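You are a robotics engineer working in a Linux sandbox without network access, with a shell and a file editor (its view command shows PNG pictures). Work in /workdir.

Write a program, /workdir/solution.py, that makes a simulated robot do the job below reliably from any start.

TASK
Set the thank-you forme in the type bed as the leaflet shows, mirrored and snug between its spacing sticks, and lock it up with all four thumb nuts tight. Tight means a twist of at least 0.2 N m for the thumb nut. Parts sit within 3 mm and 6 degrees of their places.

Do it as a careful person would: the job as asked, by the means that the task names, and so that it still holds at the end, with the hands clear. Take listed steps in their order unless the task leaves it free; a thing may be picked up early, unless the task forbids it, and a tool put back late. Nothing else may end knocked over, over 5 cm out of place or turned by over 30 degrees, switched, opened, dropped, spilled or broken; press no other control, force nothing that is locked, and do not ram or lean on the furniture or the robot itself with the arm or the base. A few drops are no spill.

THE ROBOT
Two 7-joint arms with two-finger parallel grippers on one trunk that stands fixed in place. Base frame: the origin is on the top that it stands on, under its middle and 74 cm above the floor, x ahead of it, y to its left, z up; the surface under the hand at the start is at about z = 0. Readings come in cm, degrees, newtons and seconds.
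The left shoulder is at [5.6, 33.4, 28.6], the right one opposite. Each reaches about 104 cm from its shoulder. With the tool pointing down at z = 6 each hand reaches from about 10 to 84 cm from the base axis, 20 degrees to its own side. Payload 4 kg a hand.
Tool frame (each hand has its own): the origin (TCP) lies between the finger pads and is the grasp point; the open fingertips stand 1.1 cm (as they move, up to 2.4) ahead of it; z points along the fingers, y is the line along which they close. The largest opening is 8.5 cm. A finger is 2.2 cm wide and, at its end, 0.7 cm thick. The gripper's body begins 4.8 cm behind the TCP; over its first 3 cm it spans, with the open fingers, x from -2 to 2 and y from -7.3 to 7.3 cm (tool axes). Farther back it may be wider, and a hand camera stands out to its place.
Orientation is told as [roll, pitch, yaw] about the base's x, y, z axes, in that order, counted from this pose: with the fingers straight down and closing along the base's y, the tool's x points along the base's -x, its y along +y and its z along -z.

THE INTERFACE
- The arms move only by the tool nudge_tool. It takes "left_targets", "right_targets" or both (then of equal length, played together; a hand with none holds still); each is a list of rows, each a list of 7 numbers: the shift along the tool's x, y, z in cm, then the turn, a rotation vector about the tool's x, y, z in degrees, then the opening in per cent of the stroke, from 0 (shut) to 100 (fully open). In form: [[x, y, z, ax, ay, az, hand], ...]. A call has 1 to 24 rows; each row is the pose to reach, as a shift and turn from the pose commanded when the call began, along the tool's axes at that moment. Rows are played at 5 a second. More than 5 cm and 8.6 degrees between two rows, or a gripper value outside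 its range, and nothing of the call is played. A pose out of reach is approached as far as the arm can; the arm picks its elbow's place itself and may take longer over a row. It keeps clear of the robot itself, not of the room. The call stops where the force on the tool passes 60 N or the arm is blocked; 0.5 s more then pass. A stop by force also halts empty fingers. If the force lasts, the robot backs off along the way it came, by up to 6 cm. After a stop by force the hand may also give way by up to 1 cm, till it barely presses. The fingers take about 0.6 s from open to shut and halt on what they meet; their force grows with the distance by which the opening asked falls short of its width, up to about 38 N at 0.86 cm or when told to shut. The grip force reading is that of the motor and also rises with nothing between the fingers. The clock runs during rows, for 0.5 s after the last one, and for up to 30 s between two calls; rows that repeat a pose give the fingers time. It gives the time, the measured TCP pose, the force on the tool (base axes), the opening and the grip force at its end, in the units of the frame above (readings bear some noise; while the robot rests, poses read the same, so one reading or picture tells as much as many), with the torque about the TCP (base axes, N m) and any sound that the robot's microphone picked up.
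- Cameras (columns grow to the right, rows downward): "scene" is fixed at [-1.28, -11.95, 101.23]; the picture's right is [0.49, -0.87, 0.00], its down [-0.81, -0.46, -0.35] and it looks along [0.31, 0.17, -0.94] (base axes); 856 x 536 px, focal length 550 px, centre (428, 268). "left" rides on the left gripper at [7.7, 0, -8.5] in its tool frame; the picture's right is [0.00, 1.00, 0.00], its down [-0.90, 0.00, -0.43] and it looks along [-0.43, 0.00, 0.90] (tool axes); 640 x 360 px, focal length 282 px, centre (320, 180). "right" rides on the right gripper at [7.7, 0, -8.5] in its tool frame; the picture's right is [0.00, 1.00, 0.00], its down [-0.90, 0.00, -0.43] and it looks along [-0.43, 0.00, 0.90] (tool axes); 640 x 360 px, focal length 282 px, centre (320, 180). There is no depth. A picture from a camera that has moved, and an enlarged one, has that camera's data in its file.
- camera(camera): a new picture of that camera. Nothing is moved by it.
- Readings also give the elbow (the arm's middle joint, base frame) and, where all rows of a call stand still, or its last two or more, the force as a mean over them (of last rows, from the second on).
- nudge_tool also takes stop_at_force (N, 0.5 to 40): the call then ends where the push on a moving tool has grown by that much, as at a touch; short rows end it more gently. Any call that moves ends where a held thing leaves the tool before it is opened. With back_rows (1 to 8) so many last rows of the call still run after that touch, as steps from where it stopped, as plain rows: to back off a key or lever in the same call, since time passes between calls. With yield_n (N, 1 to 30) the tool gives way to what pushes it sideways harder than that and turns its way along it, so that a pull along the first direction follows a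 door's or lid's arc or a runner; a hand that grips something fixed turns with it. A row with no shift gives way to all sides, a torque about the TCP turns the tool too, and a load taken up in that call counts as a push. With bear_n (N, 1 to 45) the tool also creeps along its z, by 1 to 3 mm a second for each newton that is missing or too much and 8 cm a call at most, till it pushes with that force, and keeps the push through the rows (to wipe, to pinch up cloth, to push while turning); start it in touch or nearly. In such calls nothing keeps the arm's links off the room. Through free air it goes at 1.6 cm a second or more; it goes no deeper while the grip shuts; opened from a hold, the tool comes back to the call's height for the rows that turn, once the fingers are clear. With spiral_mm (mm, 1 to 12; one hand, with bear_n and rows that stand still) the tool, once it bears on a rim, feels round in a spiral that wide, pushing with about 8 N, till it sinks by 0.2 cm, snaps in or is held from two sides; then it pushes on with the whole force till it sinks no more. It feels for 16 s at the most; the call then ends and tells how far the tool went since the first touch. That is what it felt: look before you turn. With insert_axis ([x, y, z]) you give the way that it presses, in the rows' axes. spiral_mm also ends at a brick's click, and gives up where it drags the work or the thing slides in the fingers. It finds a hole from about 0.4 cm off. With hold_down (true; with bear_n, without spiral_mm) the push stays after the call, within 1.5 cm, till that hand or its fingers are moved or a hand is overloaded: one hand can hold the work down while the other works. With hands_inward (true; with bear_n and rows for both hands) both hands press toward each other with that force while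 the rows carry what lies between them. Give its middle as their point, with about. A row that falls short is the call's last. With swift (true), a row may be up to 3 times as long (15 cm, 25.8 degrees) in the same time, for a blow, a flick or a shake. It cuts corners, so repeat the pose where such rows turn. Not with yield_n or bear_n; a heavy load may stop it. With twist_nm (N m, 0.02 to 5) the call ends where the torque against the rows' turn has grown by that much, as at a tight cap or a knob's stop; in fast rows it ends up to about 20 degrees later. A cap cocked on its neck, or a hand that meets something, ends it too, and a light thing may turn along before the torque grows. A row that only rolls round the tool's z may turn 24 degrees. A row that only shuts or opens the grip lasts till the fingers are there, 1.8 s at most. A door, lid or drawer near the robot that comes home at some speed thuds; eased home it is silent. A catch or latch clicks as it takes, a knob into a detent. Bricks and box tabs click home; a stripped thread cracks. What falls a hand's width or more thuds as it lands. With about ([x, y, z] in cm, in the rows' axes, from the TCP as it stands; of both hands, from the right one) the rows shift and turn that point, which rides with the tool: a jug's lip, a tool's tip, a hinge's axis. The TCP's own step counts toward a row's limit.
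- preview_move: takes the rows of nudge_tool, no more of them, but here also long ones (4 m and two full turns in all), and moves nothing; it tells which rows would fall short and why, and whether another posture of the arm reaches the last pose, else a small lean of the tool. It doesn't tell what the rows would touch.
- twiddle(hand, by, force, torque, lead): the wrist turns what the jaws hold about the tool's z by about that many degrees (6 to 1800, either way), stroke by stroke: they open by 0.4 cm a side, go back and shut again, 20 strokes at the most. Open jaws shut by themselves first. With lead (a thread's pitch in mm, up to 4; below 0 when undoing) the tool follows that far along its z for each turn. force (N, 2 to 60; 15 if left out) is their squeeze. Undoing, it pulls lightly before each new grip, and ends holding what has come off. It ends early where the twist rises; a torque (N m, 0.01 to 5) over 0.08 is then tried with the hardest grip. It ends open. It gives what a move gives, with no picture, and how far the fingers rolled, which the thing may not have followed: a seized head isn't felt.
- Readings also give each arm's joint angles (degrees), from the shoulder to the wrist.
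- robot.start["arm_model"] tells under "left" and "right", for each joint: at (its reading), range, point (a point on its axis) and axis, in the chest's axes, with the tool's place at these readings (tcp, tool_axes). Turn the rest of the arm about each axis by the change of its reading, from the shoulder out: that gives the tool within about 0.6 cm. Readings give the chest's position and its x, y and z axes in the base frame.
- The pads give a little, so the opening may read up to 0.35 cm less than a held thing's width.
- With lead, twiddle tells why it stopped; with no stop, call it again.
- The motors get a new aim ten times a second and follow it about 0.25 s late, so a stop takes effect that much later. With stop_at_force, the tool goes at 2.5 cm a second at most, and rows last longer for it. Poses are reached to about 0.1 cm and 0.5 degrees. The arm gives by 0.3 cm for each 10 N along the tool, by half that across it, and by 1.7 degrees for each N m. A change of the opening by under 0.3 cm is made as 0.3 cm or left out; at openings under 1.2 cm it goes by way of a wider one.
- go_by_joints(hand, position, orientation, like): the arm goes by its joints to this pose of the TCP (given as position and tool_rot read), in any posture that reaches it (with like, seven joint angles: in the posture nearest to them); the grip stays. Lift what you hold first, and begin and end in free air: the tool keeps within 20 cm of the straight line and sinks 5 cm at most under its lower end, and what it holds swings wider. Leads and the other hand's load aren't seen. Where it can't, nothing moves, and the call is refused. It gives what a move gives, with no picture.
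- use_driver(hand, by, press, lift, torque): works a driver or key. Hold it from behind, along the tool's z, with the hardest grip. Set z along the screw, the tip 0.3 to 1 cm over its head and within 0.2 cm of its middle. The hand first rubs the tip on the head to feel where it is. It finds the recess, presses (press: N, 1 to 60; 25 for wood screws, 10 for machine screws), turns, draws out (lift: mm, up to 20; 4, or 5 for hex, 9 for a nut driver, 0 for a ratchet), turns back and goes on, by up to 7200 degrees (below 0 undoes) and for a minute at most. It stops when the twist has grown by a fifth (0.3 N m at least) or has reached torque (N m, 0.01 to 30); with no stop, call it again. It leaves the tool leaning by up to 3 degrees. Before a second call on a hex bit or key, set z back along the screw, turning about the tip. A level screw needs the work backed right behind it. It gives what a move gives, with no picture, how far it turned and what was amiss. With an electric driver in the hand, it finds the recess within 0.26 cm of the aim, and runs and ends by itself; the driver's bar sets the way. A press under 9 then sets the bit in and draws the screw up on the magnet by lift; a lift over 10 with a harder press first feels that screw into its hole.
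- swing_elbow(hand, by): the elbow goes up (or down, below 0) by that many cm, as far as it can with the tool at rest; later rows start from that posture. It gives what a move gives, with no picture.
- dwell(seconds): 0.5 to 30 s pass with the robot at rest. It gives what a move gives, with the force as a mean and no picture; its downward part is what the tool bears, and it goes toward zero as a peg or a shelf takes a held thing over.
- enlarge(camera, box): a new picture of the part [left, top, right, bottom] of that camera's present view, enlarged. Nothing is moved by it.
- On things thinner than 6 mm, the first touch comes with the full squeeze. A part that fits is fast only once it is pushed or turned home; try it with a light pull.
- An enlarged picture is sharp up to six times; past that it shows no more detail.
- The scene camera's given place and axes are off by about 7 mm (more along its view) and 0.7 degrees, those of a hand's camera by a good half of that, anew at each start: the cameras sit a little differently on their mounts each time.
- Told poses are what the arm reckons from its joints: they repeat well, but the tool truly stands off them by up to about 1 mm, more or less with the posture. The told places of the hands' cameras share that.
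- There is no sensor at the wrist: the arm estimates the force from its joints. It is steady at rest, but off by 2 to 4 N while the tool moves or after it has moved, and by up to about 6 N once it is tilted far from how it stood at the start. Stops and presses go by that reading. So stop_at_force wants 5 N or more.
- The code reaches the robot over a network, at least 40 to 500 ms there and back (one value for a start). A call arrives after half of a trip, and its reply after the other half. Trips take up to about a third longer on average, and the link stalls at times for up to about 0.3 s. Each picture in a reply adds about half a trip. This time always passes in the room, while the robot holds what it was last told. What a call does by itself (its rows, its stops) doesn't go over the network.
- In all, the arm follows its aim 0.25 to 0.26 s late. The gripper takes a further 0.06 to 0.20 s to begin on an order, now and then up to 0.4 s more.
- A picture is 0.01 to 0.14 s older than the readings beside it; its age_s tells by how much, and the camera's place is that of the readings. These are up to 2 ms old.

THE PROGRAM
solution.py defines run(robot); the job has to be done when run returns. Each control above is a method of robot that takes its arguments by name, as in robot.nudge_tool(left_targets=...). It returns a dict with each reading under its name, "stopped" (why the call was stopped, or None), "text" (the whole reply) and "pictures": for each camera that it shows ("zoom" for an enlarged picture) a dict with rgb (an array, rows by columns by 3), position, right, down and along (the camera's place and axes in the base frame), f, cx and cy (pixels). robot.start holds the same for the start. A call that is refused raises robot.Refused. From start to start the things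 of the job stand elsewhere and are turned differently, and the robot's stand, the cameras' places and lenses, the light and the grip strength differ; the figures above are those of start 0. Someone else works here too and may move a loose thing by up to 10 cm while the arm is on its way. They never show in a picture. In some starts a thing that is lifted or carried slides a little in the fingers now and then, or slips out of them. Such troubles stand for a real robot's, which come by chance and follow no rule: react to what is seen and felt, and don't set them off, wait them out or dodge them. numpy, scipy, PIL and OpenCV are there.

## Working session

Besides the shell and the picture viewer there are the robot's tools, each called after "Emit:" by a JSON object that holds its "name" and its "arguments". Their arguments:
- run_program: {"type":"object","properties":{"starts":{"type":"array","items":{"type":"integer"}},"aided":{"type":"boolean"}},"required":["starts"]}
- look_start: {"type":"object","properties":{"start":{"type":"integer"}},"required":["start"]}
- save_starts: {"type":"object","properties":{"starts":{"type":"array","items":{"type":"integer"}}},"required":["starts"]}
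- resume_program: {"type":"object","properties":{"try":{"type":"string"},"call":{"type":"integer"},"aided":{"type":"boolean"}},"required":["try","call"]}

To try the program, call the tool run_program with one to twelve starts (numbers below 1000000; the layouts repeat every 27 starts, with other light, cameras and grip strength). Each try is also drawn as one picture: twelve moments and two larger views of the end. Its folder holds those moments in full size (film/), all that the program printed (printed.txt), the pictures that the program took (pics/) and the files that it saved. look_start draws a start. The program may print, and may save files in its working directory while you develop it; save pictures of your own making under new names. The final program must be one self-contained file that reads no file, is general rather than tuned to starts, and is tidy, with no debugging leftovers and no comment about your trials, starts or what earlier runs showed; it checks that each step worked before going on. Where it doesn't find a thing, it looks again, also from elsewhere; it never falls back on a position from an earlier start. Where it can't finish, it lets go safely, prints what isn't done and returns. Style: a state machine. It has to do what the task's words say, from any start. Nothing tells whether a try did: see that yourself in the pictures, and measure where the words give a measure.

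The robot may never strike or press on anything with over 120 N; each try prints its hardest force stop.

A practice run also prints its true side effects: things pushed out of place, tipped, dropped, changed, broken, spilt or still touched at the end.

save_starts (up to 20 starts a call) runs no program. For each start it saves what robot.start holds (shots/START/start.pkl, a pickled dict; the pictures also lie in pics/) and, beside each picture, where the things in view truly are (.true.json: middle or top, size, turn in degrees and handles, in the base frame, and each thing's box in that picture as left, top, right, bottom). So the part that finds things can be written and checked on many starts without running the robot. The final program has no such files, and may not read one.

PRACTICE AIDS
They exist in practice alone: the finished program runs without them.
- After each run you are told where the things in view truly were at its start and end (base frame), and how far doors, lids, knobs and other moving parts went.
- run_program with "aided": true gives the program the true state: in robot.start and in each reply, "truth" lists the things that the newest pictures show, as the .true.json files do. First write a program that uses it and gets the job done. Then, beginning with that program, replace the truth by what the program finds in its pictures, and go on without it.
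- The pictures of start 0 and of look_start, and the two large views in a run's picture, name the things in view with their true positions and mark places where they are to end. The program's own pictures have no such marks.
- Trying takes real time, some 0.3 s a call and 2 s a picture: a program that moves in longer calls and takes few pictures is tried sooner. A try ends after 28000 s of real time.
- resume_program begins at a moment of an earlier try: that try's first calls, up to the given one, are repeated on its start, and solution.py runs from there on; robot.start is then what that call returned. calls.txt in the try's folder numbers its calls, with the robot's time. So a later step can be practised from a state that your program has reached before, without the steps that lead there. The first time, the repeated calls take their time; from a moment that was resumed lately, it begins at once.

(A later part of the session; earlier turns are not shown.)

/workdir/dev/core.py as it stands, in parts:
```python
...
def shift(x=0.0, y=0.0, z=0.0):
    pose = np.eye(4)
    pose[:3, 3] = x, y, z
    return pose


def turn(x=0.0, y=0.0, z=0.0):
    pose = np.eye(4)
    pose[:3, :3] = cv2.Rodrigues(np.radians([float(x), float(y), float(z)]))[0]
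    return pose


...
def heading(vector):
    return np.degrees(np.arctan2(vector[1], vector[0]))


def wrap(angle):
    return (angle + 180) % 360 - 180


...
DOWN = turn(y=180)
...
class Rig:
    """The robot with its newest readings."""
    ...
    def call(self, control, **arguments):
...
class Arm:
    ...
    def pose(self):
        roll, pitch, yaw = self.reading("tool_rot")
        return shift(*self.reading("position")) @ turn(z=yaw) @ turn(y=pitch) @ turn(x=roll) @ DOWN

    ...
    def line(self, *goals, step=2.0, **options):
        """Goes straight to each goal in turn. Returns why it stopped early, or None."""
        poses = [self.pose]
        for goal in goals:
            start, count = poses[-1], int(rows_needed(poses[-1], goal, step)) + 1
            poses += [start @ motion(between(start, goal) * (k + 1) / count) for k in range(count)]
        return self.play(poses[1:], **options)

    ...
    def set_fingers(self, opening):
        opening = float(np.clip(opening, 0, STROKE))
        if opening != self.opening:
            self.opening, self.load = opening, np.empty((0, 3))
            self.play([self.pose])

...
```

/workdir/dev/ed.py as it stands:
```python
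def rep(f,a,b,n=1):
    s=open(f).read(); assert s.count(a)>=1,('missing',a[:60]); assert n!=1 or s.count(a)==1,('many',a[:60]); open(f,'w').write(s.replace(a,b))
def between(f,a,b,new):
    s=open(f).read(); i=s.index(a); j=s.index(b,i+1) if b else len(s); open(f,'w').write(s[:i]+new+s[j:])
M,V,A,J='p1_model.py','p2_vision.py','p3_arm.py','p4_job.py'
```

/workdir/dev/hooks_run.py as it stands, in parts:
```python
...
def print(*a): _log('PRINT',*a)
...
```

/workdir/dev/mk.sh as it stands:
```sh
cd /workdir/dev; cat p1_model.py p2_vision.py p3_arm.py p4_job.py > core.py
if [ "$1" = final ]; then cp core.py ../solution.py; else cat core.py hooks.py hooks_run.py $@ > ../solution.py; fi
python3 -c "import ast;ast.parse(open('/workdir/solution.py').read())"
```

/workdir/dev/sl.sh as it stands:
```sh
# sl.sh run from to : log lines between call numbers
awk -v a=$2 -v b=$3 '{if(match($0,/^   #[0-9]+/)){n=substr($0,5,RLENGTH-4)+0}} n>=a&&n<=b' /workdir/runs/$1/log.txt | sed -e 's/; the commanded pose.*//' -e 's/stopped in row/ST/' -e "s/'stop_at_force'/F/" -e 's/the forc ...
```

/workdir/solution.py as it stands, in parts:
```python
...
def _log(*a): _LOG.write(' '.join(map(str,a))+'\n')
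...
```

View /workdir/v/a.png

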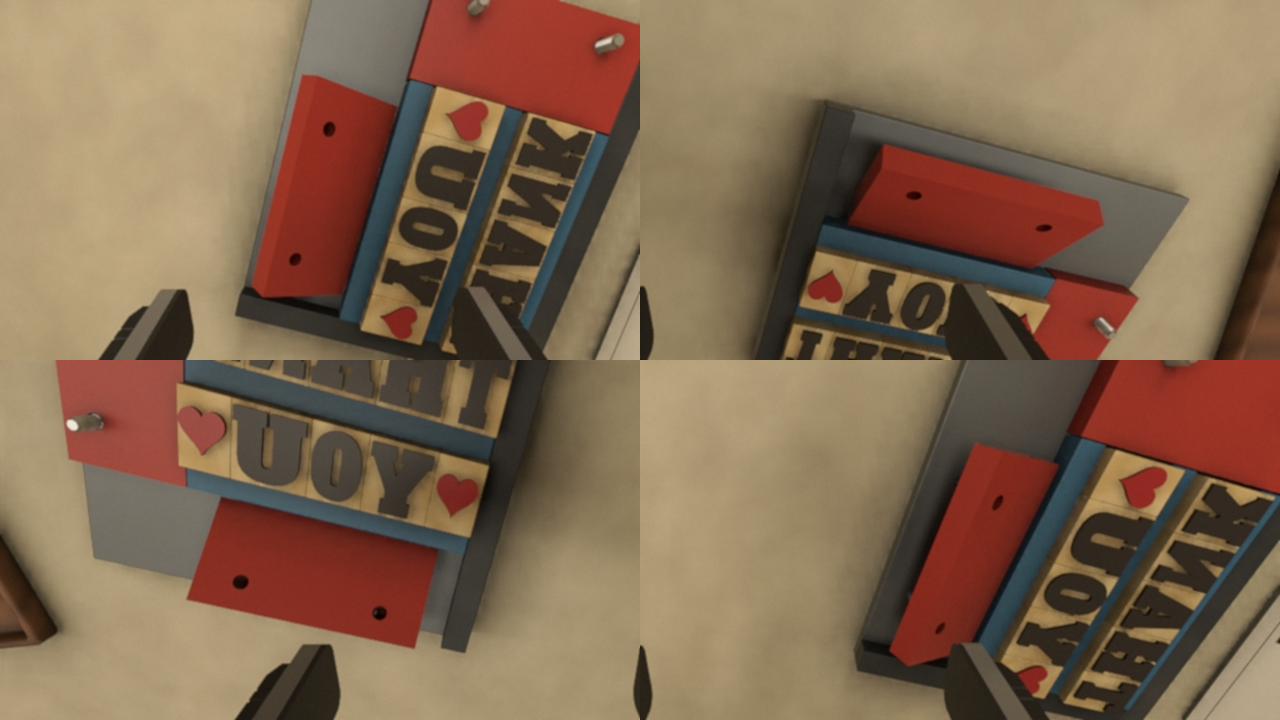

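```bash
cd /workdir/dev && wc -l hooks.py hooks_run.py; grep -n "if who" hooks*.py | cut -c1-80; sh sl.sh 014_start7 1140 1245 150 | grep -E "sees_placed|seen|thing |STATE|exam|INJ|look_at_bed.*q0.[6-9]" | grep -v "STATE \(pick\|carry\|choose\|accept\)" | cut -c1-120 | head -50; for s in 14 18 19; do grep -E "twidd|STATE tighten" /workdir/runs/014_start$s/log.txt | awk '/STATE/{printf "\n%s %s: ",$5,$6} /twidd/{sub(/.* t[0-9]+ /,""); printf "[%s] ",substr($0,1,60)}' | cut -c1-200; done
```

```text
  41 hooks.py
 108 hooks_run.py
 149 total
hooks_run.py:79:    if who: _log('  fit',who[0],shape.name,np.round(x,2).tolist(
 examined None
 seen U (49.27 29.55 2.17 y46.2 t0.0) q0.78 ~u type d(0.07 0.05 -0.03) y0 tilt0
 examined ('U (49.27 29.55 2.17 y46.2 t0.0) q0.78 ~u type d(0.07 0.05 -0.03) y0 tilt0', array([0., 0., 1.]))
  thing U (49.27 29.55 2.17 y46.2 t0.0) q0.78 ~u type d(0.07 0.05 -0.03) y0 tilt0
STATE approach U in line 2 #1192 real 1870
  fit look_at_bed bed [-0.03, -0.0, 0.0, 0.0, -0.0, 0.01] q0.84
 seen U (49.21 29.53 2.18 y46.2 t0.0) q0.71 ~u type d(0.01 0.03 -0.02) y0 tilt0
STATE slide_sort U in line 2 #1199 real 1884
STATE check U in line 2 #1202 real 1896
  fit look_at_bed bed [-0.02, 0.0, -0.0, 0.0, -0.0, -0.01] q0.91
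  fit sees_placed U [-0.06, 0.03, 0.02, -0.0, 0.0, -0.29] q0.76
STATE inspect thumb nut 2 #1204 real 1897
  fit look_at_bed bed [0.02, -0.01, 0.01, 0.0, -0.0, -0.01] q0.95
  fit sees_placed heart [0.06, 0.23, -0.0, 0.01, -0.0, 0.33] q0.74
STATE search thumb nut 2 #1207 real 1899
  fit look_at_bed bed [0.0, -0.01, 0.01, 0.0, -0.0, -0.01] q0.95
 seen heart (51.31 31.42 2.16 y45.7 t0.0) q0.85 ~heart o d(0.01 0.12 -0.04) y1 tilt0
 examined ('heart (51.31 31.42 2.16 y45.7 t0.0) q0.85 ~heart o d(0.01 0.12 -0.04) y1 tilt0', array([-0.,  0.,  1.]))
  thing heart (51.31 31.42 2.16 y45.7 t0.0) q0.85 ~heart o d(0.01 0.12 -0.04) y1 tilt0
STATE approach heart in line 2 #1236 real 1940
  fit look_at_bed bed [-0.05, -0.03, 0.0, 0.0, -0.0, 0.05] q0.72
 seen heart (51.25 31.36 2.18 y45.6 t0.0) q0.71 ~heart o d(-0.05 0.06 -0.02) y1 tilt0
STATE slide_sort heart in line 2 #1243 real 1954

1 #506: [ {'fingers rolled': 930.0, 'strokes': 6}] [ {'fingers rolled': 900.0, 'strokes': 6}] [the twist at the wrist rose to the torque asked for {'finger] 
2 #535: [ {'fingers rolled': 930.0, 'strokes': 6}] [ {'fingers rolled': 900.0, 'strokes': 6}] [the twist at the wrist rose to the torque asked for {'finger] 
3 #563: [ {'fingers rolled': 940.0, 'strokes': 6}] [ {'fingers rolled': 900.0, 'strokes': 6}] [the twist at the wrist rose to the torque asked for {'finger] 
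4 #593: [ {'fingers rolled': 960.0, 'strokes': 6}] [ {'fingers rolled': 900.0, 'strokes': 6}] [ {'fingers rolled': 428.0, 'strokes': 6}] [the grip shut on nothing {'fingers rolled': 440.0, 'strokes'] 
4 #607: [the twist at the wrist rose to the torque asked for {'finger] 

1 #512: [ {'fingers rolled': 910.0, 'strokes': 6}] [ {'fingers rolled': 900.0, 'strokes': 6}] [it turns too hard, or the strokes slip, at about 0.36 N m {'] 
2 #540: [ {'fingers rolled': 920.0, 'strokes': 6}] [ {'fingers rolled': 900.0, 'strokes': 6}] [ {'fingers rolled': 602.0, 'strokes': 6}] [the twist at the wrist rose to the torque asked for {'finger] 
3 #612: [ {'fingers rolled': 930.0, 'strokes': 6}] [ {'fingers rolled': 900.0, 'strokes': 6}] [ {'fingers rolled': 540.0, 'strokes': 6}] [ {'fingers rolled': 440.0, 'strokes': 7}] [it turns too hard, 
4 #659: [ {'fingers rolled': 930.0, 'strokes': 6}] [ {'fingers rolled': 900.0, 'strokes': 6}] [ {'fingers rolled': 463.0, 'strokes': 6}] [ {'fingers rolled': 670.0, 'strokes': 7}] [ {'fingers rolled':
4 #676: [it turns too hard, or the strokes slip, at about 0.36 N m {'] 

1 #586: [ {'fingers rolled': 930.0, 'strokes': 6}] [ {'fingers rolled': 900.0, 'strokes': 6}] [the twist at the wrist rose to the torque asked for {'finger] 
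2 #617: [ {'fingers rolled': 920.0, 'strokes': 6}] [ {'fingers rolled': 900.0, 'strokes': 6}] [the grip shut on nothing {'fingers rolled': 420.0, 'strokes'] 
2 #632: [the twist at the wrist rose to the torque asked for {'finger] 
3 #662: [ {'fingers rolled': 950.0, 'strokes': 6}] [ {'fingers rolled': 900.0, 'strokes': 6}] [the twist at the wrist rose to the torque asked for {'finger] 
4 #690: [ {'fingers rolled': 920.0, 'strokes': 6}] [ {'fingers rolled': 900.0, 'strokes': 6}] [the twist at the wrist rose to the torque asked for {'finger] 
```

```bash
cd /workdir/dev && sh sl.sh 014_start14 595 614 200 | grep -E "twidd|fit" | sed "s/{'by.*0.4}//"; echo; sh sl.sh 014_start18 661 683 200 | grep -E "twidd|nudge|fit"| sed "s/{'by.*0.4}//"; echo; sh sl.sh 014_start19 619 638 220 | grep -E "twidd|fit"| sed "s/{'by.*0.4}//"; for s in 12 13 14 15 16 17 18 19; do grep -m1 "    H \[" /workdir/runs/014_start$s/log.txt | sed 's/.* F//' | tr '\n' ' '; done
```

```text
   #597 twidd l n0  [33.31,22.89,5.35] [0.2,0.6,-75.1] [2.3,1.0,2.0] 3.79 q [-63 133  45 166] t1639  {'fingers rolled': 960.0, 'strokes': 6}
   #599 twidd l n0  [33.32,22.96,5.43] [0.0,0.8,-75.5] [0.4,0.6,2.0] 3.79 q [-64 133  46 166] t1712  {'fingers rolled': 900.0, 'strokes': 6}
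   #601 twidd l n0  [33.24,22.88,5.54] [0.3,-0.3,37.8] [0.0,2.0,0.6] 3.79 q [-38 133  28  73] t1774  {'fingers rolled': 428.0, 'strokes': 6}
   #603 twidd l n0  [33.29,22.96,6.28] [-0.4,0.1,-12.4] [0.9,0.6,3.5] 0.0 q [-54 133  36 115] t1844 the grip shut on nothing {'fingers rolled': 440.0, 'strokes': 
  fit look_at_bed bed [0.0, -0.01, -0.03, -0.0, 0.0, 0.01] q0.93
  fit sees_placed thumb nut [-0.02, 0.02, 0.03, -0.0, -0.0, 0.0] q0.92
  fit sees_placed thumb nut [-0.02, 0.02, -0.56, -0.0, -0.0, 0.0] q0.92
   #613 twidd l n0  [33.27,22.93,5.74] [0.3,0.0,24.4] [-0.7,1.6,2.8] 3.79 q [-34 133  26  92] t1891 the twist at the wrist rose to the torque asked for {'fingers 

   #661 nudge l n5  [32.41,-0.37,7.63] [0.0,-0.1,119.9] [2.5,0.3,1.7] 3.48 q [ -4 108  38   6] t1803  
   #662 nudge l n8 {F: 10} [32.35,-0.35,5.56] [-0.2,0.0,120.3] [1.4,1.4,-1.6] 3.48 q [ -3 110  34   5] t1805  
   #663 twidd l n0  [32.4,-0.33,5.39] [0.0,-0.5,-89.9] [0.4,-1.4,-0.3] 3.81 q [-61 109  56 166] t1868  {'fingers rolled': 930.0, 'strokes': 6}
   #664 nudge l n3 {F: 10} [32.37,-0.35,5.6] [0.1,0.0,-89.9] [-0.3,0.6,0.4] 3.81 q [-61 108  56 166] t1869  
   #665 twidd l n0  [32.37,-0.32,5.39] [0.4,-0.4,-90.1] [1.1,-0.7,0.0] 3.81 q [-62 109  56 165] t1941  {'fingers rolled': 900.0, 'strokes': 6}
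   #666 nudge l n3 {F: 10} [32.38,-0.32,5.6] [0.0,-0.3,-90.1] [3.1,-0.4,1.4] 3.81 q [-62 108  57 166] t1942  
   #667 twidd l n0  [32.38,-0.36,5.51] [0.0,-0.4,47.4] [1.8,0.7,-1.0] 3.81 q [-31 109  39  51] t2003  {'fingers rolled': 463.0, 'strokes': 6}
   #668 nudge l n3 {F: 10} [32.38,-0.36,5.6] [0.2,0.3,47.4] [2.2,-0.8,1.7] 3.81 q [-31 109  40  52] t2004  
   #669 twidd l n0  [32.42,-0.38,5.88] [-0.4,0.1,-81.8] [0.6,-0.9,-0.8] 3.81 q [-61 108  56 159] t2070  {'fingers rolled': 670.0, 'strokes': 7}
   #670 nudge l n3 {F: 10} [32.33,-0.33,5.52] [0.0,-0.1,-81.9] [0.8,0.1,0.2] 3.81 q [-60 108  56 158] t2072  
   #671 twidd l n0  [32.5,-0.25,5.76] [0.2,-0.5,-15.1] [1.4,-0.3,1.1] 3.81 q [-47 109  46 101] t2145  {'fingers rolled': 654.0, 'strokes': 6}
   #672 nudge l n3 {F: 10} [32.33,-0.39,5.61] [-0.4,0.0,-15.1] [2.0,-1.0,-0.2] 3.81 q [-47 109  46 101] t2146  
   #673 nudge l n4  [32.36,-0.38,8.13] [-0.4,-0.1,-15.1] [1.8,0.4,0.3] 3.81 q [-50 108  49 104] t2148  
   #674 nudge l n5  [32.32,-0.43,13.6] [-0.4,0.0,-15.0] [2.1,0.4,0.8] 8.52 q [-55 104  57 108] t2150  
  fit look_at_bed bed [-0.01, 0.04, -0.01, -0.0, -0.0, -0.03] q0.83
  fit sees_placed thumb nut [-0.02, 0.02, 0.02, 0.0, -0.0, -0.01] q0.93
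  fit sees_placed thumb nut [-0.02, 0.02, -0.57, 0.0, -0.0, -0.01] q0.93
   #677 nudge l n13  [32.39,-0.36,13.6] [0.2,0.1,60.1] [1.7,0.6,0.9] 3.57 q [-35 104  51  47] t2153  
   #678 nudge l n6  [32.35,-0.24,7.58] [-0.1,-0.1,60.0] [3.5,1.3,-0.5] 3.57 q [-30 108  41  42] t2155  
   #679 nudge l n8 {F: 10} [32.42,-0.33,5.54] [-0.1,-0.1,60.0] [0.6,-0.3,0.7] 3.57 q [-28 109  38  41] t2157  
   #680 twidd l n0  [32.45,-0.33,5.87] [0.0,0.4,-3.6] [-0.2,1.3,1.5] 3.84 q [-45 108  46  93] t2219 it turns too hard, or the strokes slip, at about 0.36 N m {'fi
   #681 nudge l n4  [32.46,-0.33,8.35] [0.0,0.4,-3.6] [0.1,0.7,0.7] 3.84 q [-47 107  49  95] t2220  
   #682 nudge l n5  [32.48,-0.31,13.88] [0.0,0.4,-3.7] [1.1,-0.2,2.1] 8.52 q [-52 103  57  99] t2222  
  fit look_at_bed bed [-0.01, -0.03, -0.01, -0.0, -0.0, -0.02] q0.88

   #621 twidd r n0  [38.12,13.17,5.42] [0.1,0.0,39.5] [-0.1,0.3,-0.4] 3.76 q [  39   81   58 -169] t1309  {'fingers rolled': 920.0, 'strokes': 6}
   #623 twidd r n0  [38.13,13.2,5.26] [-0.6,0.4,39.4] [-0.1,-0.1,0.8] 3.76 q [  39   80   59 -170] t1382  {'fingers rolled': 900.0, 'strokes': 6}
   #625 twidd r n0  [36.94,13.53,5.14] [-0.7,0.4,-47.3] [-0.3,-0.3,0.2] 0.0 q [32 81 56 99] t1445 the grip shut on nothing {'fingers rolled': 420.0, 'strokes': 5}
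  fit look_at_bed bed [-0.03, 0.09, -0.0, -0.0, -0.0, -0.0] q0.03
  fit look_at_bed bed [0.21, -0.54, -0.0, 0.0, -0.0, -4.15] q0.70
  fit look_at_bed bed [-0.01, -0.01, 0.0, -0.0, -0.0, 0.0] q0.07
  fit look_at_bed bed [-0.76, 0.22, 0.0, 0.0, 0.0, 1.51] q0.04
  fit look_at_bed bed [0.0, 0.39, -0.0, -0.0, -0.0, -0.22] q0.01
  fit look_at_bed bed [0.05, 0.02, -0.0, -0.0, -0.0, 0.2] q0.02
  fit look_at_bed bed [0.55, 0.99, 0.0, 0.0, 0.0, 3.68] q0.09
  fit look_at_bed bed [-1.08, -0.06, 0.0, 0.0, -0.0, 3.13] q0.01
  fit look_at_bed bed [0.3, 0.57, -0.0, -0.0, 0.0, -1.62] q0.05
  fit look_at_bed bed [-0.6, -0.02, 0.0, 0.0, -0.0, 1.14] q0.03
  fit look_at_bed bed [-0.86, 0.03, 0.0, 0.0, 0.0, 1.48] q0.03
  fit look_at_bed bed [-0.0, 0.09, 0.0, 0.0, 0.0, 2.27] q0.02
  fit look_at_bed bed [-3.19, 0.08, 0.0, 0.0, 0.0, -4.25] q0.34
  fit look_at_bed bed [-1.37, -1.01, -0.0, 0.0, -0.0, -2.98] q0.22
  fit look_at_bed bed [0.01, -0.59, -0.0, -0.0, -0.0, 0.31] q0.01
  fit look_at_bed bed [0.35, -0.74, -0.0, 0.0, 0.0, -1.57] q0.05
  fit look_at_bed bed [-1.1, 0.0, 0.0, -0.0, -0.0, -0.22] q0.04
  fit look_at_bed bed [-1.03, 0.61, 0.0, 0.0, 0.0, 1.06] q0.04
  fit look_at_bed bed [0.97, 2.01, -0.0, -0.0, -0.0, -4.23] q0.28
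  fit look_at_bed bed [-2.95, 0.51, 0.0, 0.0, 0.0, -4.31] q0.39
  fit look_at_bed bed [-1.11, 0.31, 0.0, 0.0, 0.0, -8.06] q0.12
  fit look_at_bed bed [0.0, 0.0, 0.0, 0.0, 0.0, 0.0] q0.00
  fit look_at_bed bed [0.35, -0.02, 0.0, 0.0, 0.0, -2.59] q0.05
  fit look_at_bed bed [0.22, -0.0, -0.0, -0.0, 0.0, -0.65] q0.03
  fit look_at_bed bed [-1.95, -0.94, 0.0, 0.0, -0.0, -3.88] q0.27
  fit look_at_bed bed [-0.06, -0.88, 0.0, 0.0, -0.0, -4.02] q0.30
  fit look_at_bed bed [-2.8, -0.51, 0.0, 0.0, 0.0, -4.32] q0.84
  fit look_at_bed bed [0.2, -0.5, 0.0, 0.0, 0.0, -4.32] q0.83
  fit look_at_bed bed [-0.02, -0.25, 0.0, 0.0, 0.0, -4.26] q0.39
  fit look_at_bed bed [0.2, -0.04, 0.0, 0.0, 0.0, -4.2] q0.37
  fit look_at_bed bed [-1.35, 0.33, 0.01, 0.0, -0.0, -3.38] q0.26
  fit look_at_bed bed [-1.31, 0.55, 0.0, -0.0, -0.0, -0.65] q0.04
  fit look_at_bed bed [0.0, 0.0, 0.0, 0.0, 0.0, 0.0] q0.00
  fit look_at_bed bed [-2.51, 0.25, 0.0, 0.0, 0.0, -4.31] q0.58
  fit look_at_bed bed [-1.24, -1.1, -0.0, -0.0, -0.0, -10.81] q0.14
  fit look_at_bed bed [-1.89, 2.62, 0.0, 0.0, 0.0, 0.64] q0.05
  fit look_at_bed bed [-0.29, 1.44, -0.0, -0.0, -0.0, 3.46] q0.03
  fit look_at_bed bed [-0.87, 1.19, 0.0, 0.0, -0.0, 0.91] q0.05
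  fit look_at_bed bed [-1.06, -0.02, 0.0, 0.0, 0.0, 2.01] q0.04
  fit look_at_bed bed [-0.06, -0.28, -0.0, -0.0, -0.0, 1.06] q0.04
  fit look_at_bed bed [-2.46, -2.25, 0.01, 0.0, 0.0, -4.3] q0.57
  fit look_at_bed bed [-1.06, -3.23, -0.0, -0.0, -0.0, -10.88] q0.17
  fit look_at_bed bed [2.84, -0.07, -0.0, -0.0, -0.0, 6.69] q0.15
  fit look_at_bed bed [0.69, -1.91, -0.0, -0.0, -0.0, -4.65] q0.09
  fit look_at_bed bed [-0.79, -0.88, -0.0, -0.0, -0.0, 2.46] q0.05
  fit look_at_bed bed [-1.24, 0.29, 0.0, 0.0, 0.0, 0.05] q0.06
  fit look_at_bed bed [-0.01, -0.0, 0.0, -0.0, 0.0, -0.06] q0.02
  fit look_at_bed bed [-2.09, -0.16, 0.01, 0.0, 0.0, -4.33] q0.58
  fit look_at_bed bed [0.29, -0.77, 0.0, 0.0, 0.0, -8.54] q0.23
  fit look_at_bed bed [2.56, 0.75, 0.0, 0.0, 0.0, 8.62] q0.12
  fit look_at_bed bed [1.65, -0.09, -0.0, -0.0, -0.0, -3.66] q0.04
  fit look_at_bed bed [0.47, -2.13, -0.0, -0.0, -0.0, -0.91] q0.08
  fit sees_placed thumb nut [0.04, -0.04, 0.01, -0.0, 0.01, -0.06] q0.90
  fit sees_placed thumb nut [0.04, -0.05, -0.57, -0.0, 0.01, -0.07] q0.90
   #636 twidd r n0  [39.67,13.32,5.58] [0.3,0.1,-122.0] [-0.4,0.6,1.1] 3.76 q [23 78 55 19] t1473 the twist at the wrist rose to the torque asked for {'fingers rolled': 22.0, 'stroke
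 23.7  32.6  25.7  23.6  31.7  35.6  23.1  42.8 
```

```bash
cd /workdir/dev && python3 - <<'E'
from ed import *
rep('hooks_run.py',"    if who: _log(","    if who and not (who[0]=='look_at_bed' and reach>1 and q<0.6): _log(")
E
cat > x5.py <<'E'

def run(robot):
    rig=Rig(robot); arm=min(rig.arms,key=lambda a:a.pose[2,3]); arm.opening=arm.gap; h=arm.name
    def show(tag,r): print(tag,r[h+'_position'],r[h+'_tool_rot'][2],'F',r[h+'_wrist_force'],'M',r[h+'_moment'],r[h+'_finger_gap'],r[h+'_gripper_force'],'roll',arm.roll,'t',r['clock'],(r['stopped'] or '')[:100],r.get('fingers rolled',''))
    home=shift(*arm.pose[:2,3],5.55)
    for k in range(3):
        arm.line(home@turn(z=heading(-arm.pose[:,0]))@DOWN)
        r=rig.call('twiddle',hand=h,by=1800,lead=1); show('tw',r)
        if r['stopped']: break
    print(r['text'][:600])
    arm.opening=arm.gap
    arm.line(home@turn(z=heading(-arm.pose[:,0]))@DOWN); show('home',rig.readings)
    arm.line(arm.pose@turn(z=-60)); show('back',rig.readings)
    arm.line(arm.pose@turn(z=10)); show('fwd',rig.readings)
    arm.set_fingers(0); show('shut',rig.readings)
    for k in range(22):
        r=rig.call('nudge_tool',**{h+'_targets':[[0,0,0,0,0,a,0] for a in (2,4,4,4)]}); show('turn%d'%k,r)
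    arm.set_fingers(3.6); show('open',rig.readings)
E
sh mk.sh; cat core.py x5.py > ../solution.py
```

```text
(no output)
```

Emit:
{"name": "resume_program", "arguments": {"try": "014_start19", "call": 623}}

```text
start 19: the program ran to its end; ended at 1480 s after 29 calls; force stops 0; side effects: none; picture: runs/015_start19/film.png
truly, at the start (base frame, cm): spacing stick middle [15.3, -11.9, 0.7], turned -85.0 degrees; letter t type middle [35.3, 31.3, 1.7], turned -71.0 degrees; letter h type middle [38.1, 44.9, 1.7], turned 109.0 degrees; letter a type middle [30.6, 23.3, 1.7], turned -68.0 degrees; letter n type middle [26.8, 34.7, 1.7], turned -71.0 degrees; letter k type middle [43.9, 27.8, 1.7], turned 107.0 degrees; spacing stick middle [23.3, -13.0, 0.7], turned -118.0 degrees; heart ornament middle [31.5, 42.6, 1.7], turned -75.0 degrees; letter y type middle [40.0, 39.2, 1.7], turned -71.0 degrees; letter o type middle [28.7, 29.0, 1.7], turned -69.0 degrees; letter u type middle [37.2, 25.6, 1.7], turned 109.0 degrees; heart ornament middle [24.9, 40.4, 1.7], turned 113.0 degrees; spacing stick middle [30.6, -22.5, 0.7], turned -96.0 degrees; lock bar middle [51.2, -15.1, 0.7], turned 39.0 degrees; lock bar middle [58.5, -26.5, 0.7], turned -179.0 degrees; thumb nut middle [17.9, -26.2, 0.8], turned 108.0 degrees
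truly, at the end (base frame, cm): spacing stick middle [36.8, 2.9, 1.7], turned -90.0 degrees; letter t type middle [43.7, -2.4, 2.2], turned -90.0 degrees; letter h type middle [43.7, 0.1, 2.2], turned -90.0 degrees; letter a type middle [43.7, 2.9, 2.2], turned -90.0 degrees; letter n type middle [43.7, 5.5, 2.2], turned -90.0 degrees; letter k type middle [43.7, 8.0, 2.2], turned -90.0 degrees; spacing stick middle [46.0, 2.9, 1.7], turned -90.0 degrees; heart ornament middle [39.1, 8.2, 2.2], turned -90.0 degrees; letter y type middle [39.1, 0.0, 2.2], turned -90.0 degrees; letter o type middle [39.1, 2.7, 2.2], turned 90.0 degrees; letter u type middle [39.1, 5.5, 2.2], turned -90.0 degrees; spacing stick middle [41.4, 2.9, 1.7], turned -90.0 degrees; lock bar middle [41.4, 12.0, 1.7], turned 180.0 degrees; lock bar middle [33.6, 2.8, 1.7], turned -90.0 degrees; thumb nut middle [38.2, 13.2, 3.1], turned 17.0 degrees; thumb nut middle [44.6, 13.2, 3.1], turned -57.0 degrees
-0.01] 2.52 42.8 roll 8.7 t 1445.2  
turn0 [38.17, 13.19, 5.54] -108.9 F [0.2, 0.1, 0.1] M [-0.12, 0.06, 0.12] 2.48 42.9 roll 5.4 t 1446.7  
turn1 [38.17, 13.19, 5.54] -112.5 F [0.0, 0.3, 0.4] M [-0.09, 0.02, 0.22] 2.45 42.9 roll 2.5 t 1448.1  
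turn2 [38.18, 13.2, 5.54] -116.2 F [0.2, 1.0, -0.4] M [-0.04, -0.08, 0.29] 2.48 43.2 roll -0.6 t 1449.5  
turn3 [38.18, 13.19, 5.54] -120.3 F [0.2, -0.2, -0.1] M [0.09, 0.27, 0.11] 2.52 42.5 roll -3.8 t 1451.0  
turn4 [38.19, 13.21, 5.53] -124.5 F [0.5, 0.2, -1.0] M [0.01, 0.04, 0.09] 2.52 42.6 roll -7.3 t 1452.4  
turn5 [38.19, 13.21, 5.53] -128.4 F [-0.8, -0.1, -1.0] M [-0.13, -0.18, 0.26] 2.52 42.7 roll -10.5 t 1453.9  
turn6 [38.19, 13.2, 5.52] -132.5 F [-0.2, 0.1, -0.8] M [-0.02, 0.12, 0.3] 2.52 43.2 roll -13.7 t 1455.3  
turn7 [38.18, 13.18, 5.52] -136.8 F [2.9, 0.7, 0.0] M [0.07, 0.05, 0.14] 2.52 42.8 roll -17.3 t 1456.7  
turn8 [38.15, 13.17, 5.53] -140.7 F [0.1, -0.3, 0.9] M [-0.05, 0.18, 0.01] 2.48 42.9 roll -20.7 t 1458.2  
turn9 [38.16, 13.18, 5.53] -144.5 F [-0.4, 0.0, 0.0] M [-0.07, 0.01, 0.19] 2.45 42.8 roll -23.7 t 1459.6  
turn10 [38.16, 13.17, 5.52] -148.2 F [0.5, -0.6, 0.7] M [-0.29, 0.06, 0.23] 2.48 42.5 roll -26.7 t 1461.0  
turn11 [38.16, 13.17, 5.52] -152.2 F [-0.9, -0.8, -0.1] M [0.05, 0.01, 0.26] 2.52 42.6 roll -30.0 t 1462.5  
turn12 [38.17, 13.17, 5.51] -156.6 F [-2.1, -0.1, 1.5] M [-0.13, -0.23, 0.29] 2.52 42.7 roll -33.5 t 1463.9  
turn13 [38.17, 13.17, 5.51] -160.7 F [-1.2, 0.2, 1.3] M [-0.21, -0.15, 0.26] 2.52 43.1 roll -36.7 t 1465.3  
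turn14 [38.11, 13.15, 5.51] -164.9 F [-2.0, 0.4, 0.5] M [0.21, -0.09, -0.11] 2.52 42.8 roll -40.1 t 1467.5  
turn15 [38.17, 13.17, 5.52] -168.8 F [-2.0, 0.7, 0.2] M [-0.31, 0.03, 0.18] 2.52 42.9 roll -43.3 t 1469.0  
turn16 [38.21, 13.17, 5.53] -172.7 F [-1.1, 0.4, 0.0] M [-0.04, 0.0, 0.1] 2.48 42.4 roll -46.6 t 1470.4  
turn17 [38.2, 13.16, 5.53] -176.5 F [1.6, 2.3, 0.5] M [-0.05, -0.25, 0.25] 2.45 43.1 roll -49.7 t 1471.8  
turn18 [38.14, 13.14, 5.55] 179.8 F [-0.7, 0.5, -0.5] M [-0.02, -0.11, 0.47] 2.48 42.8 roll -52.8 t 1473.2  
turn19 [38.16, 13.14, 5.55] 175.9 F [0.3, 0.7, -1.2] M [-0.08, 0.0, 0.37] 2.52 42.2 roll -56.0 t 1474.7  
turn20 [38.14, 13.15, 5.56] 171.7 F [-0.4, 0.3, -0.2] M [0.03, -0.01, 0.09] 2.52 42.8 roll -59.4 t 1476.1  
turn21 [38.15, 13.15, 5.57] 167.8 F [-3.1, -0.8, -0.7] M [-0.21, 0.04, 0.15] 2.52 42.5 roll -62.5 t 1477.6  
open [38.14, 13.14, 5.54] 167.2 F [-1.6, 0.6, -0.8] M [-0.12, -0.22, 0.01] 3.6 0.0 roll -63.0 t 1479.8
```

```bash
cd /workdir/runs/015_start19; head -c 1900 printed.txt
```

```text
tw [38.18, 13.18, 5.52] -154.9 F [-1.0, 1.2, 0.4] M [-0.23, -0.11, 0.0] 3.73 0.0 roll -32.2 t 1438.1 it turns too hard, or the strokes slip, at about 0.56 N m 374.0
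clock: 1438.1
left_position: [15.92, 60.11, 13.01]
left_tool_rot: [0.0, -0.2, 140.1]
left_wrist_force: [1.0, -0.5, 1.7]
left_mean force: [0.99, -0.61, 1.54]
left_moment: [-0.09, 0.33, 0.13]
left_finger_gap: 8.48
left_gripper_force: 0.1
left_joint angles: [-83.8, 15.2, -16.5, 129.3, 7.6, 36.3, 101.6]
left_elbow: [6.6, 43.92, 69.19]
right_position: [38.18, 13.18, 5.52]
right_tool_rot: [-0.2, 0.0, -154.9]
right_wrist_force: [-1.0, 1.2, 0.4]
right_mean force: [-1.07, 1.19, 0.39]
right_moment: [-0.23, -0.11, 0.0]
right_finger_gap: 3.73
right_gripper_force: 0.0
right_joint angles: [52.9, 49.1, -3.6,
home [38.18, 13.18, 5.52] -154.9 F [-1.0, 1.2, 0.4] M [-0.22, -0.1, 0.0] 3.73 0.0 roll -32.2 t 1439.3  
back [38.12, 13.16, 5.58] -94.7 F [-0.3, 1.3, -0.9] M [-0.27, 0.04, 0.15] 3.73 0.0 roll 17.0 t 1442.1  
fwd [38.11, 13.2, 5.55] -104.8 F [-0.5, 0.5, -0.3] M [-0.12, 0.05, -0.04] 3.73 0.0 roll 8.7 t 1443.6  
shut [38.16, 13.18, 5.55] -104.9 F [-0.8, 0.3, 1.0] M [-0.12, 0.09, -0.01] 2.52 42.8 roll 8.7 t 1445.2  
turn0 [38.17, 13.19, 5.54] -108.9 F [0.2, 0.1, 0.1] M [-0.12, 0.06, 0.12] 2.48 42.9 roll 5.4 t 1446.7  
turn1 [38.17, 13.19, 5.54] -112.5 F [0.0, 0.3, 0.4] M [-0.09, 0.02, 0.22] 2.45 42.9 roll 2.5 t 1448.1  
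turn2 [38.18, 13.2, 5.54] -116.2 F [0.2, 1.0, -0.4] M [-0.04, -0.08, 0.29] 2.48 43.2 roll -0.6 t 1449.5  
turn3 [38.18, 13.19, 5.54] -120.3 F [0.2, -0.2, -0.1] M [0.09, 0.27, 0.11] 2.52 42.5 roll -3.8 t 1451.0  
turn4 [38.19, 13.21, 5.53] -124.5 F [0.5, 0.2, -1.0] M [0.01, 0.04, 0.09] 2.52 42.6 roll -7.3 t 1452.4  
turn5 [38.19, 13.21, 5.53] -128.4 F [-0.8, -0.1, -1.0] M [-0.13, -0.18, 0.26] 2.52 42.7 roll -10.5 t 1453.9  
turn6 [38.19, 13.2, 5.52] -132.5 F [-0.2, 0.1, -0.8] M [-0.02, 0.12, 0.3] 2.52 43.2
```

```bash
cd /workdir/dev && cat > x5.py <<'E'

def run(robot):
    rig=Rig(robot); arm=min(rig.arms,key=lambda a:a.pose[2,3]); arm.opening=arm.gap; h=arm.name
    out=open('log.txt','w',buffering=1)
    def nut(r):
        u=min((u for u in r['truth'] if u['name']=='thumb nut'),key=lambda u:norm(u['centre']-arm.pose[:3,3])); return u
    home=shift(*arm.pose[:2,3],5.55)
    r=rig.call('camera',camera=h); out.write(str(nut(r))+'\n'); last=nut(r)['yaw']; tot=0; tool=0
    for stroke in range(3):
        arm.line(home@turn(z=heading(-arm.pose[:,0]))@DOWN)
        P=arm.pose; arm.line(P@turn(z=-100),P@turn(z=-200)); arm.line(home@turn(z=heading(-arm.pose[:,0]))@DOWN)
        arm.set_fingers(0)
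        for k in range(20):
            r=rig.call('nudge_tool',**{h+'_targets':[[0,0,0,0,0,a,0] for a in (5,10)]}); y=nut(r)['yaw']; tot-=wrap(y-last); last=y; tool+=10
            out.write('%d:%d:%.2f '%(tool,tool-tot,r[h+'_moment'][2]))
        out.write('\n%s %s\n'%(arm.pose[:3,3],nut(r)['centre']))
        arm.set_fingers(3.6)
E
cat core.py x5.py > ../solution.py
```

```text
(no output)
```

Emit:
{"name": "resume_program", "arguments": {"try": "014_start19", "call": 623, "aided": true}}

```text
start 19: the program ran to its end; ended at 1486 s after 79 calls; force stops 0; side effects: none; picture: runs/016_start19/film.png
truly, at the start (base frame, cm): spacing stick middle [15.3, -11.9, 0.7], turned -85.0 degrees; letter t type middle [35.3, 31.3, 1.7], turned -71.0 degrees; letter h type middle [38.1, 44.9, 1.7], turned 109.0 degrees; letter a type middle [30.6, 23.3, 1.7], turned -68.0 degrees; letter n type middle [26.8, 34.7, 1.7], turned -71.0 degrees; letter k type middle [43.9, 27.8, 1.7], turned 107.0 degrees; spacing stick middle [23.3, -13.0, 0.7], turned -118.0 degrees; heart ornament middle [31.5, 42.6, 1.7], turned -75.0 degrees; letter y type middle [40.0, 39.2, 1.7], turned -71.0 degrees; letter o type middle [28.7, 29.0, 1.7], turned -69.0 degrees; letter u type middle [37.2, 25.6, 1.7], turned 109.0 degrees; heart ornament middle [24.9, 40.4, 1.7], turned 113.0 degrees; spacing stick middle [30.6, -22.5, 0.7], turned -96.0 degrees; lock bar middle [51.2, -15.1, 0.7], turned 39.0 degrees; lock bar middle [58.5, -26.5, 0.7], turned -179.0 degrees; thumb nut middle [17.9, -26.2, 0.8], turned 108.0 degrees
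truly, at the end (base frame, cm): spacing stick middle [36.8, 2.9, 1.7], turned -90.0 degrees; letter t type middle [43.7, -2.4, 2.2], turned -90.0 degrees; letter h type middle [43.7, 0.1, 2.2], turned -90.0 degrees; letter a type middle [43.7, 2.9, 2.2], turned -90.0 degrees; letter n type middle [43.7, 5.5, 2.2], turned -90.0 degrees; letter k type middle [43.7, 8.0, 2.2], turned -90.0 degrees; spacing stick middle [46.0, 2.9, 1.7], turned -90.0 degrees; heart ornament middle [39.1, 8.2, 2.2], turned -90.0 degrees; letter y type middle [39.1, 0.0, 2.2], turned -90.0 degrees; letter o type middle [39.1, 2.7, 2.2], turned 90.0 degrees; letter u type middle [39.1, 5.5, 2.2], turned -90.0 degrees; heart ornament middle [39.1, -2.5, 2.2], turned -90.0 degrees; spacing stick middle [41.4, 2.9, 1.7], turned -90.0 degrees; lock bar middle [41.4, 12.0, 1.7], turned 180.0 degrees; lock bar middle [33.6, 2.8, 1.7], turned -90.0 degrees; thumb nut middle [28.3, -32.5, 0.8], turned -62.0 degrees
```

```bash
cat /workdir/runs/016_start19/log.txt
```

```text
{'name': 'thumb nut', 'centre': [28.3, -32.5, 0.8], 'size': [2.5, 2.5, 1.6], 'yaw': -62.0, 'tilt': 0, 'foot_top_z': [0.0, 1.6]}
10:10:0.01 20:20:0.03 30:30:-0.01 40:40:0.02 50:50:0.17 60:60:0.02 70:70:0.04 80:80:0.07 90:90:0.05 100:100:0.04 110:110:-0.03 120:120:0.02 130:130:0.04 140:140:0.12 150:150:-0.03 160:160:-0.03 170:170:0.09 180:180:0.14 190:190:-0.05 200:200:0.06 
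[38.12 13.16  5.54] [28.3, -32.5, 0.8]
210:210:0.00 220:220:0.09 230:230:0.02 240:240:0.05 250:250:-0.06 260:260:0.04 270:270:0.09 280:280:0.03 290:290:-0.04 300:300:0.09 310:310:0.04 320:320:-0.05 330:330:0.07 340:340:0.07 350:350:0.08 360:360:0.26 370:370:0.28 380:380:0.35 390:390:0.25 400:400:0.24 
[38.19 13.19  5.5 ] [28.3, -32.5, 0.8]
410:410:0.12 420:420:0.19 430:430:0.48 440:440:0.21 450:450:0.15 460:460:0.38 470:470:0.10 480:480:-0.05 490:490:0.49 500:500:0.18 510:510:0.03 520:520:0.30 530:530:0.24 540:540:-0.10 550:550:0.52 560:560:0.34 570:570:-0.01 580:580:0.32 590:590:0.22 600:600:-0.02 
[38.13 13.17  5.62] [28.3, -32.5, 0.8]
```

```bash
cd /workdir/dev && cat > x5.py <<'E'

def run(robot):
    rig=Rig(robot); arm=min(rig.arms,key=lambda a:a.pose[2,3]); arm.opening=arm.gap; h=arm.name
    out=open('log.txt','w',buffering=1)
    def show(tag,r): out.write(' '.join(map(str,[tag,r[h+'_position'],r[h+'_tool_rot'][2],'M',r[h+'_moment'][2],r[h+'_gripper_force'],(r['stopped'] or '')[:130],r.get('fingers rolled',''),r.get('sound','')]))+'\n')
    home=shift(*arm.pose[:2,3],5.55); H=lambda:home@turn(z=heading(-arm.pose[:,0]))@DOWN
    arm.line(H()); show('tw',rig.call('twiddle',hand=h,by=1800,lead=1,torque=0.2)); arm.opening=arm.gap
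    arm.line(H()); arm.line(H()@turn(z=arm.roll*-1 if False else -90))
    for tw in (0.2,0.25,0.3,0.25,0.3,0.25,0.3,0.35):
        P=H(); arm.set_fingers(0); m=rig.readings[h+'_moment'][2]
        show('twist %.2f from %.2f %.0f'%(tw,m,rig.readings[h+'_tool_rot'][2]),rig.call('nudge_tool',twist_nm=tw,**{h+'_targets':[[0,0,0,0,0,3*a,0] for a in range(1,25)]}))
        arm.set_fingers(3.6); arm.line(P@turn(z=7))
    arm.set_fingers(0)
    for k in range(30):
        r=rig.call('nudge_tool',**{h+'_targets':[[0,0,0,0,0,a,0] for a in (3,3,3)]}); out.write('%.2f '%r[h+'_moment'][2])
    arm.set_fingers(3.6)
E
cat core.py x5.py > ../solution.py
```

```text
(no output)
```

Emit:
{"name": "resume_program", "arguments": {"try": "014_start18", "call": 665}}

```text
start 18: the program ran to its end; ended at 2079 s after 68 calls; force stops 0; side effects: none; picture: runs/017_start18/film.png
truly, at the start (base frame, cm): spacing stick middle [20.5, -17.3, 0.7], turned -60.0 degrees; letter t type middle [38.6, 30.9, 1.7], turned -88.0 degrees; letter h type middle [45.2, 43.1, 1.7], turned 92.0 degrees; letter a type middle [31.7, 24.7, 1.7], turned -85.0 degrees; letter n type middle [31.4, 36.7, 1.7], turned -88.0 degrees; letter k type middle [45.7, 25.1, 1.7], turned 90.0 degrees; spacing stick middle [40.1, -13.8, 0.7], turned -75.0 degrees; heart ornament middle [38.2, 42.9, 1.7], turned -92.0 degrees; letter y type middle [45.4, 37.1, 1.7], turned -88.0 degrees; letter o type middle [31.6, 30.7, 1.7], turned -86.0 degrees; letter u type middle [38.7, 24.9, 1.7], turned 92.0 degrees; heart ornament middle [31.2, 42.7, 1.7], turned 96.0 degrees; spacing stick middle [33.7, -17.0, 0.7], turned -79.0 degrees; lock bar middle [47.3, -16.3, 0.7], turned -82.0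 degrees; lock bar middle [38.9, -45.3, 0.7], turned 71.0 degrees; thumb nut middle [18.4, -32.7, 0.8], turned 159.0 degrees
truly, at the end (base frame, cm): spacing stick middle [36.8, 2.9, 1.7], turned -90.0 degrees; letter t type middle [43.7, -2.5, 2.2], turned -90.0 degrees; letter h type middle [43.7, 0.1, 2.2], turned -90.0 degrees; letter a type middle [43.7, 2.8, 2.2], turned -90.0 degrees; letter n type middle [43.7, 5.4, 2.2], turned -90.0 degrees; letter k type middle [43.7, 8.0, 2.2], turned -90.0 degrees; spacing stick middle [46.0, 2.9, 1.7], turned -90.0 degrees; heart ornament middle [39.1, -2.5, 2.2], turned -90.0 degrees; letter y type middle [39.1, 0.0, 2.2], turned -90.0 degrees; letter o type middle [39.1, 2.7, 2.2], turned -90.0 degrees; letter u type middle [39.1, 5.5, 2.2], turned -90.0 degrees; heart ornament middle [39.1, 8.2, 2.2], turned -90.0 degrees; spacing stick middle [41.4, 2.9, 1.7], turned -90.0 degrees; lock bar middle [41.4, 12.0, 1.7], turned 179.0 degrees; lock bar middle [33.6, 2.9, 1.7], turned -90.0 degrees; thumb nut middle [44.6, 13.2, 3.1], turned -35.0 degrees
```

```bash
cat /workdir/runs/017_start18/log.txt
```

```text
tw [32.4, -0.32, 5.31] -10.8 M 0.08 0.0 the twist at the wrist rose to the torque asked for 322.0 
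twist 0.20 from 0.04 79 [32.4, -0.31, 5.57] 76.5 M -0.13 23.7 stopped in row 3 (left hand): the torque grew by the amount asked; the commanded pose is now the measured one  
twist 0.25 from -0.07 73 [32.39, -0.36, 5.58] 71.3 M -0.06 24.0 stopped in row 2 (left hand): the torque grew by the amount asked; the commanded pose is now the measured one  
twist 0.30 from -0.03 66 [32.38, -0.34, 5.59] 11.4 M 0.09 24.1 stopped in row 19 (left hand): the torque grew by the amount asked; the commanded pose is now the measured one  
twist 0.25 from -0.08 59 [32.37, -0.35, 5.54] 47.7 M -0.02 23.8 stopped in row 5 (left hand): the torque grew by the amount asked; the commanded pose is now the measured one  
twist 0.30 from -0.09 52 [32.38, -0.35, 5.54] 16.6 M -0.1 24.1 stopped in row 14 (left hand): the torque grew by the amount asked; the commanded pose is now the measured one  
twist 0.25 from -0.05 45 [32.37, -0.35, 5.54] 39.5 M -0.07 23.6 stopped in row 3 (left hand): the torque grew by the amount asked; the commanded pose is now the measured one  
twist 0.30 from -0.12 38 [32.41, -0.35, 5.56] 13.4 M -0.05 23.9 stopped in row 9 (left hand): the torque grew by the amount asked; the commanded pose is now the measured one  
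twist 0.35 from -0.11 32 [32.33, -0.36, 5.61] 13.4 M -0.09 23.6 stopped in row 8 (left hand): the torque grew by the amount asked; the commanded pose is now the measured one  
-0.10 -0.06 0.07 0.02 -0.05 -0.05 0.03 0.03 0.02 0.12 -0.04 -0.02 0.12 0.20 0.23 0.07 0.10 0.00 -0.04 -0.02 0.04 -0.14 0.01 0.17 0.22 0.14 -0.08 0.11 0.20 0.14 
```

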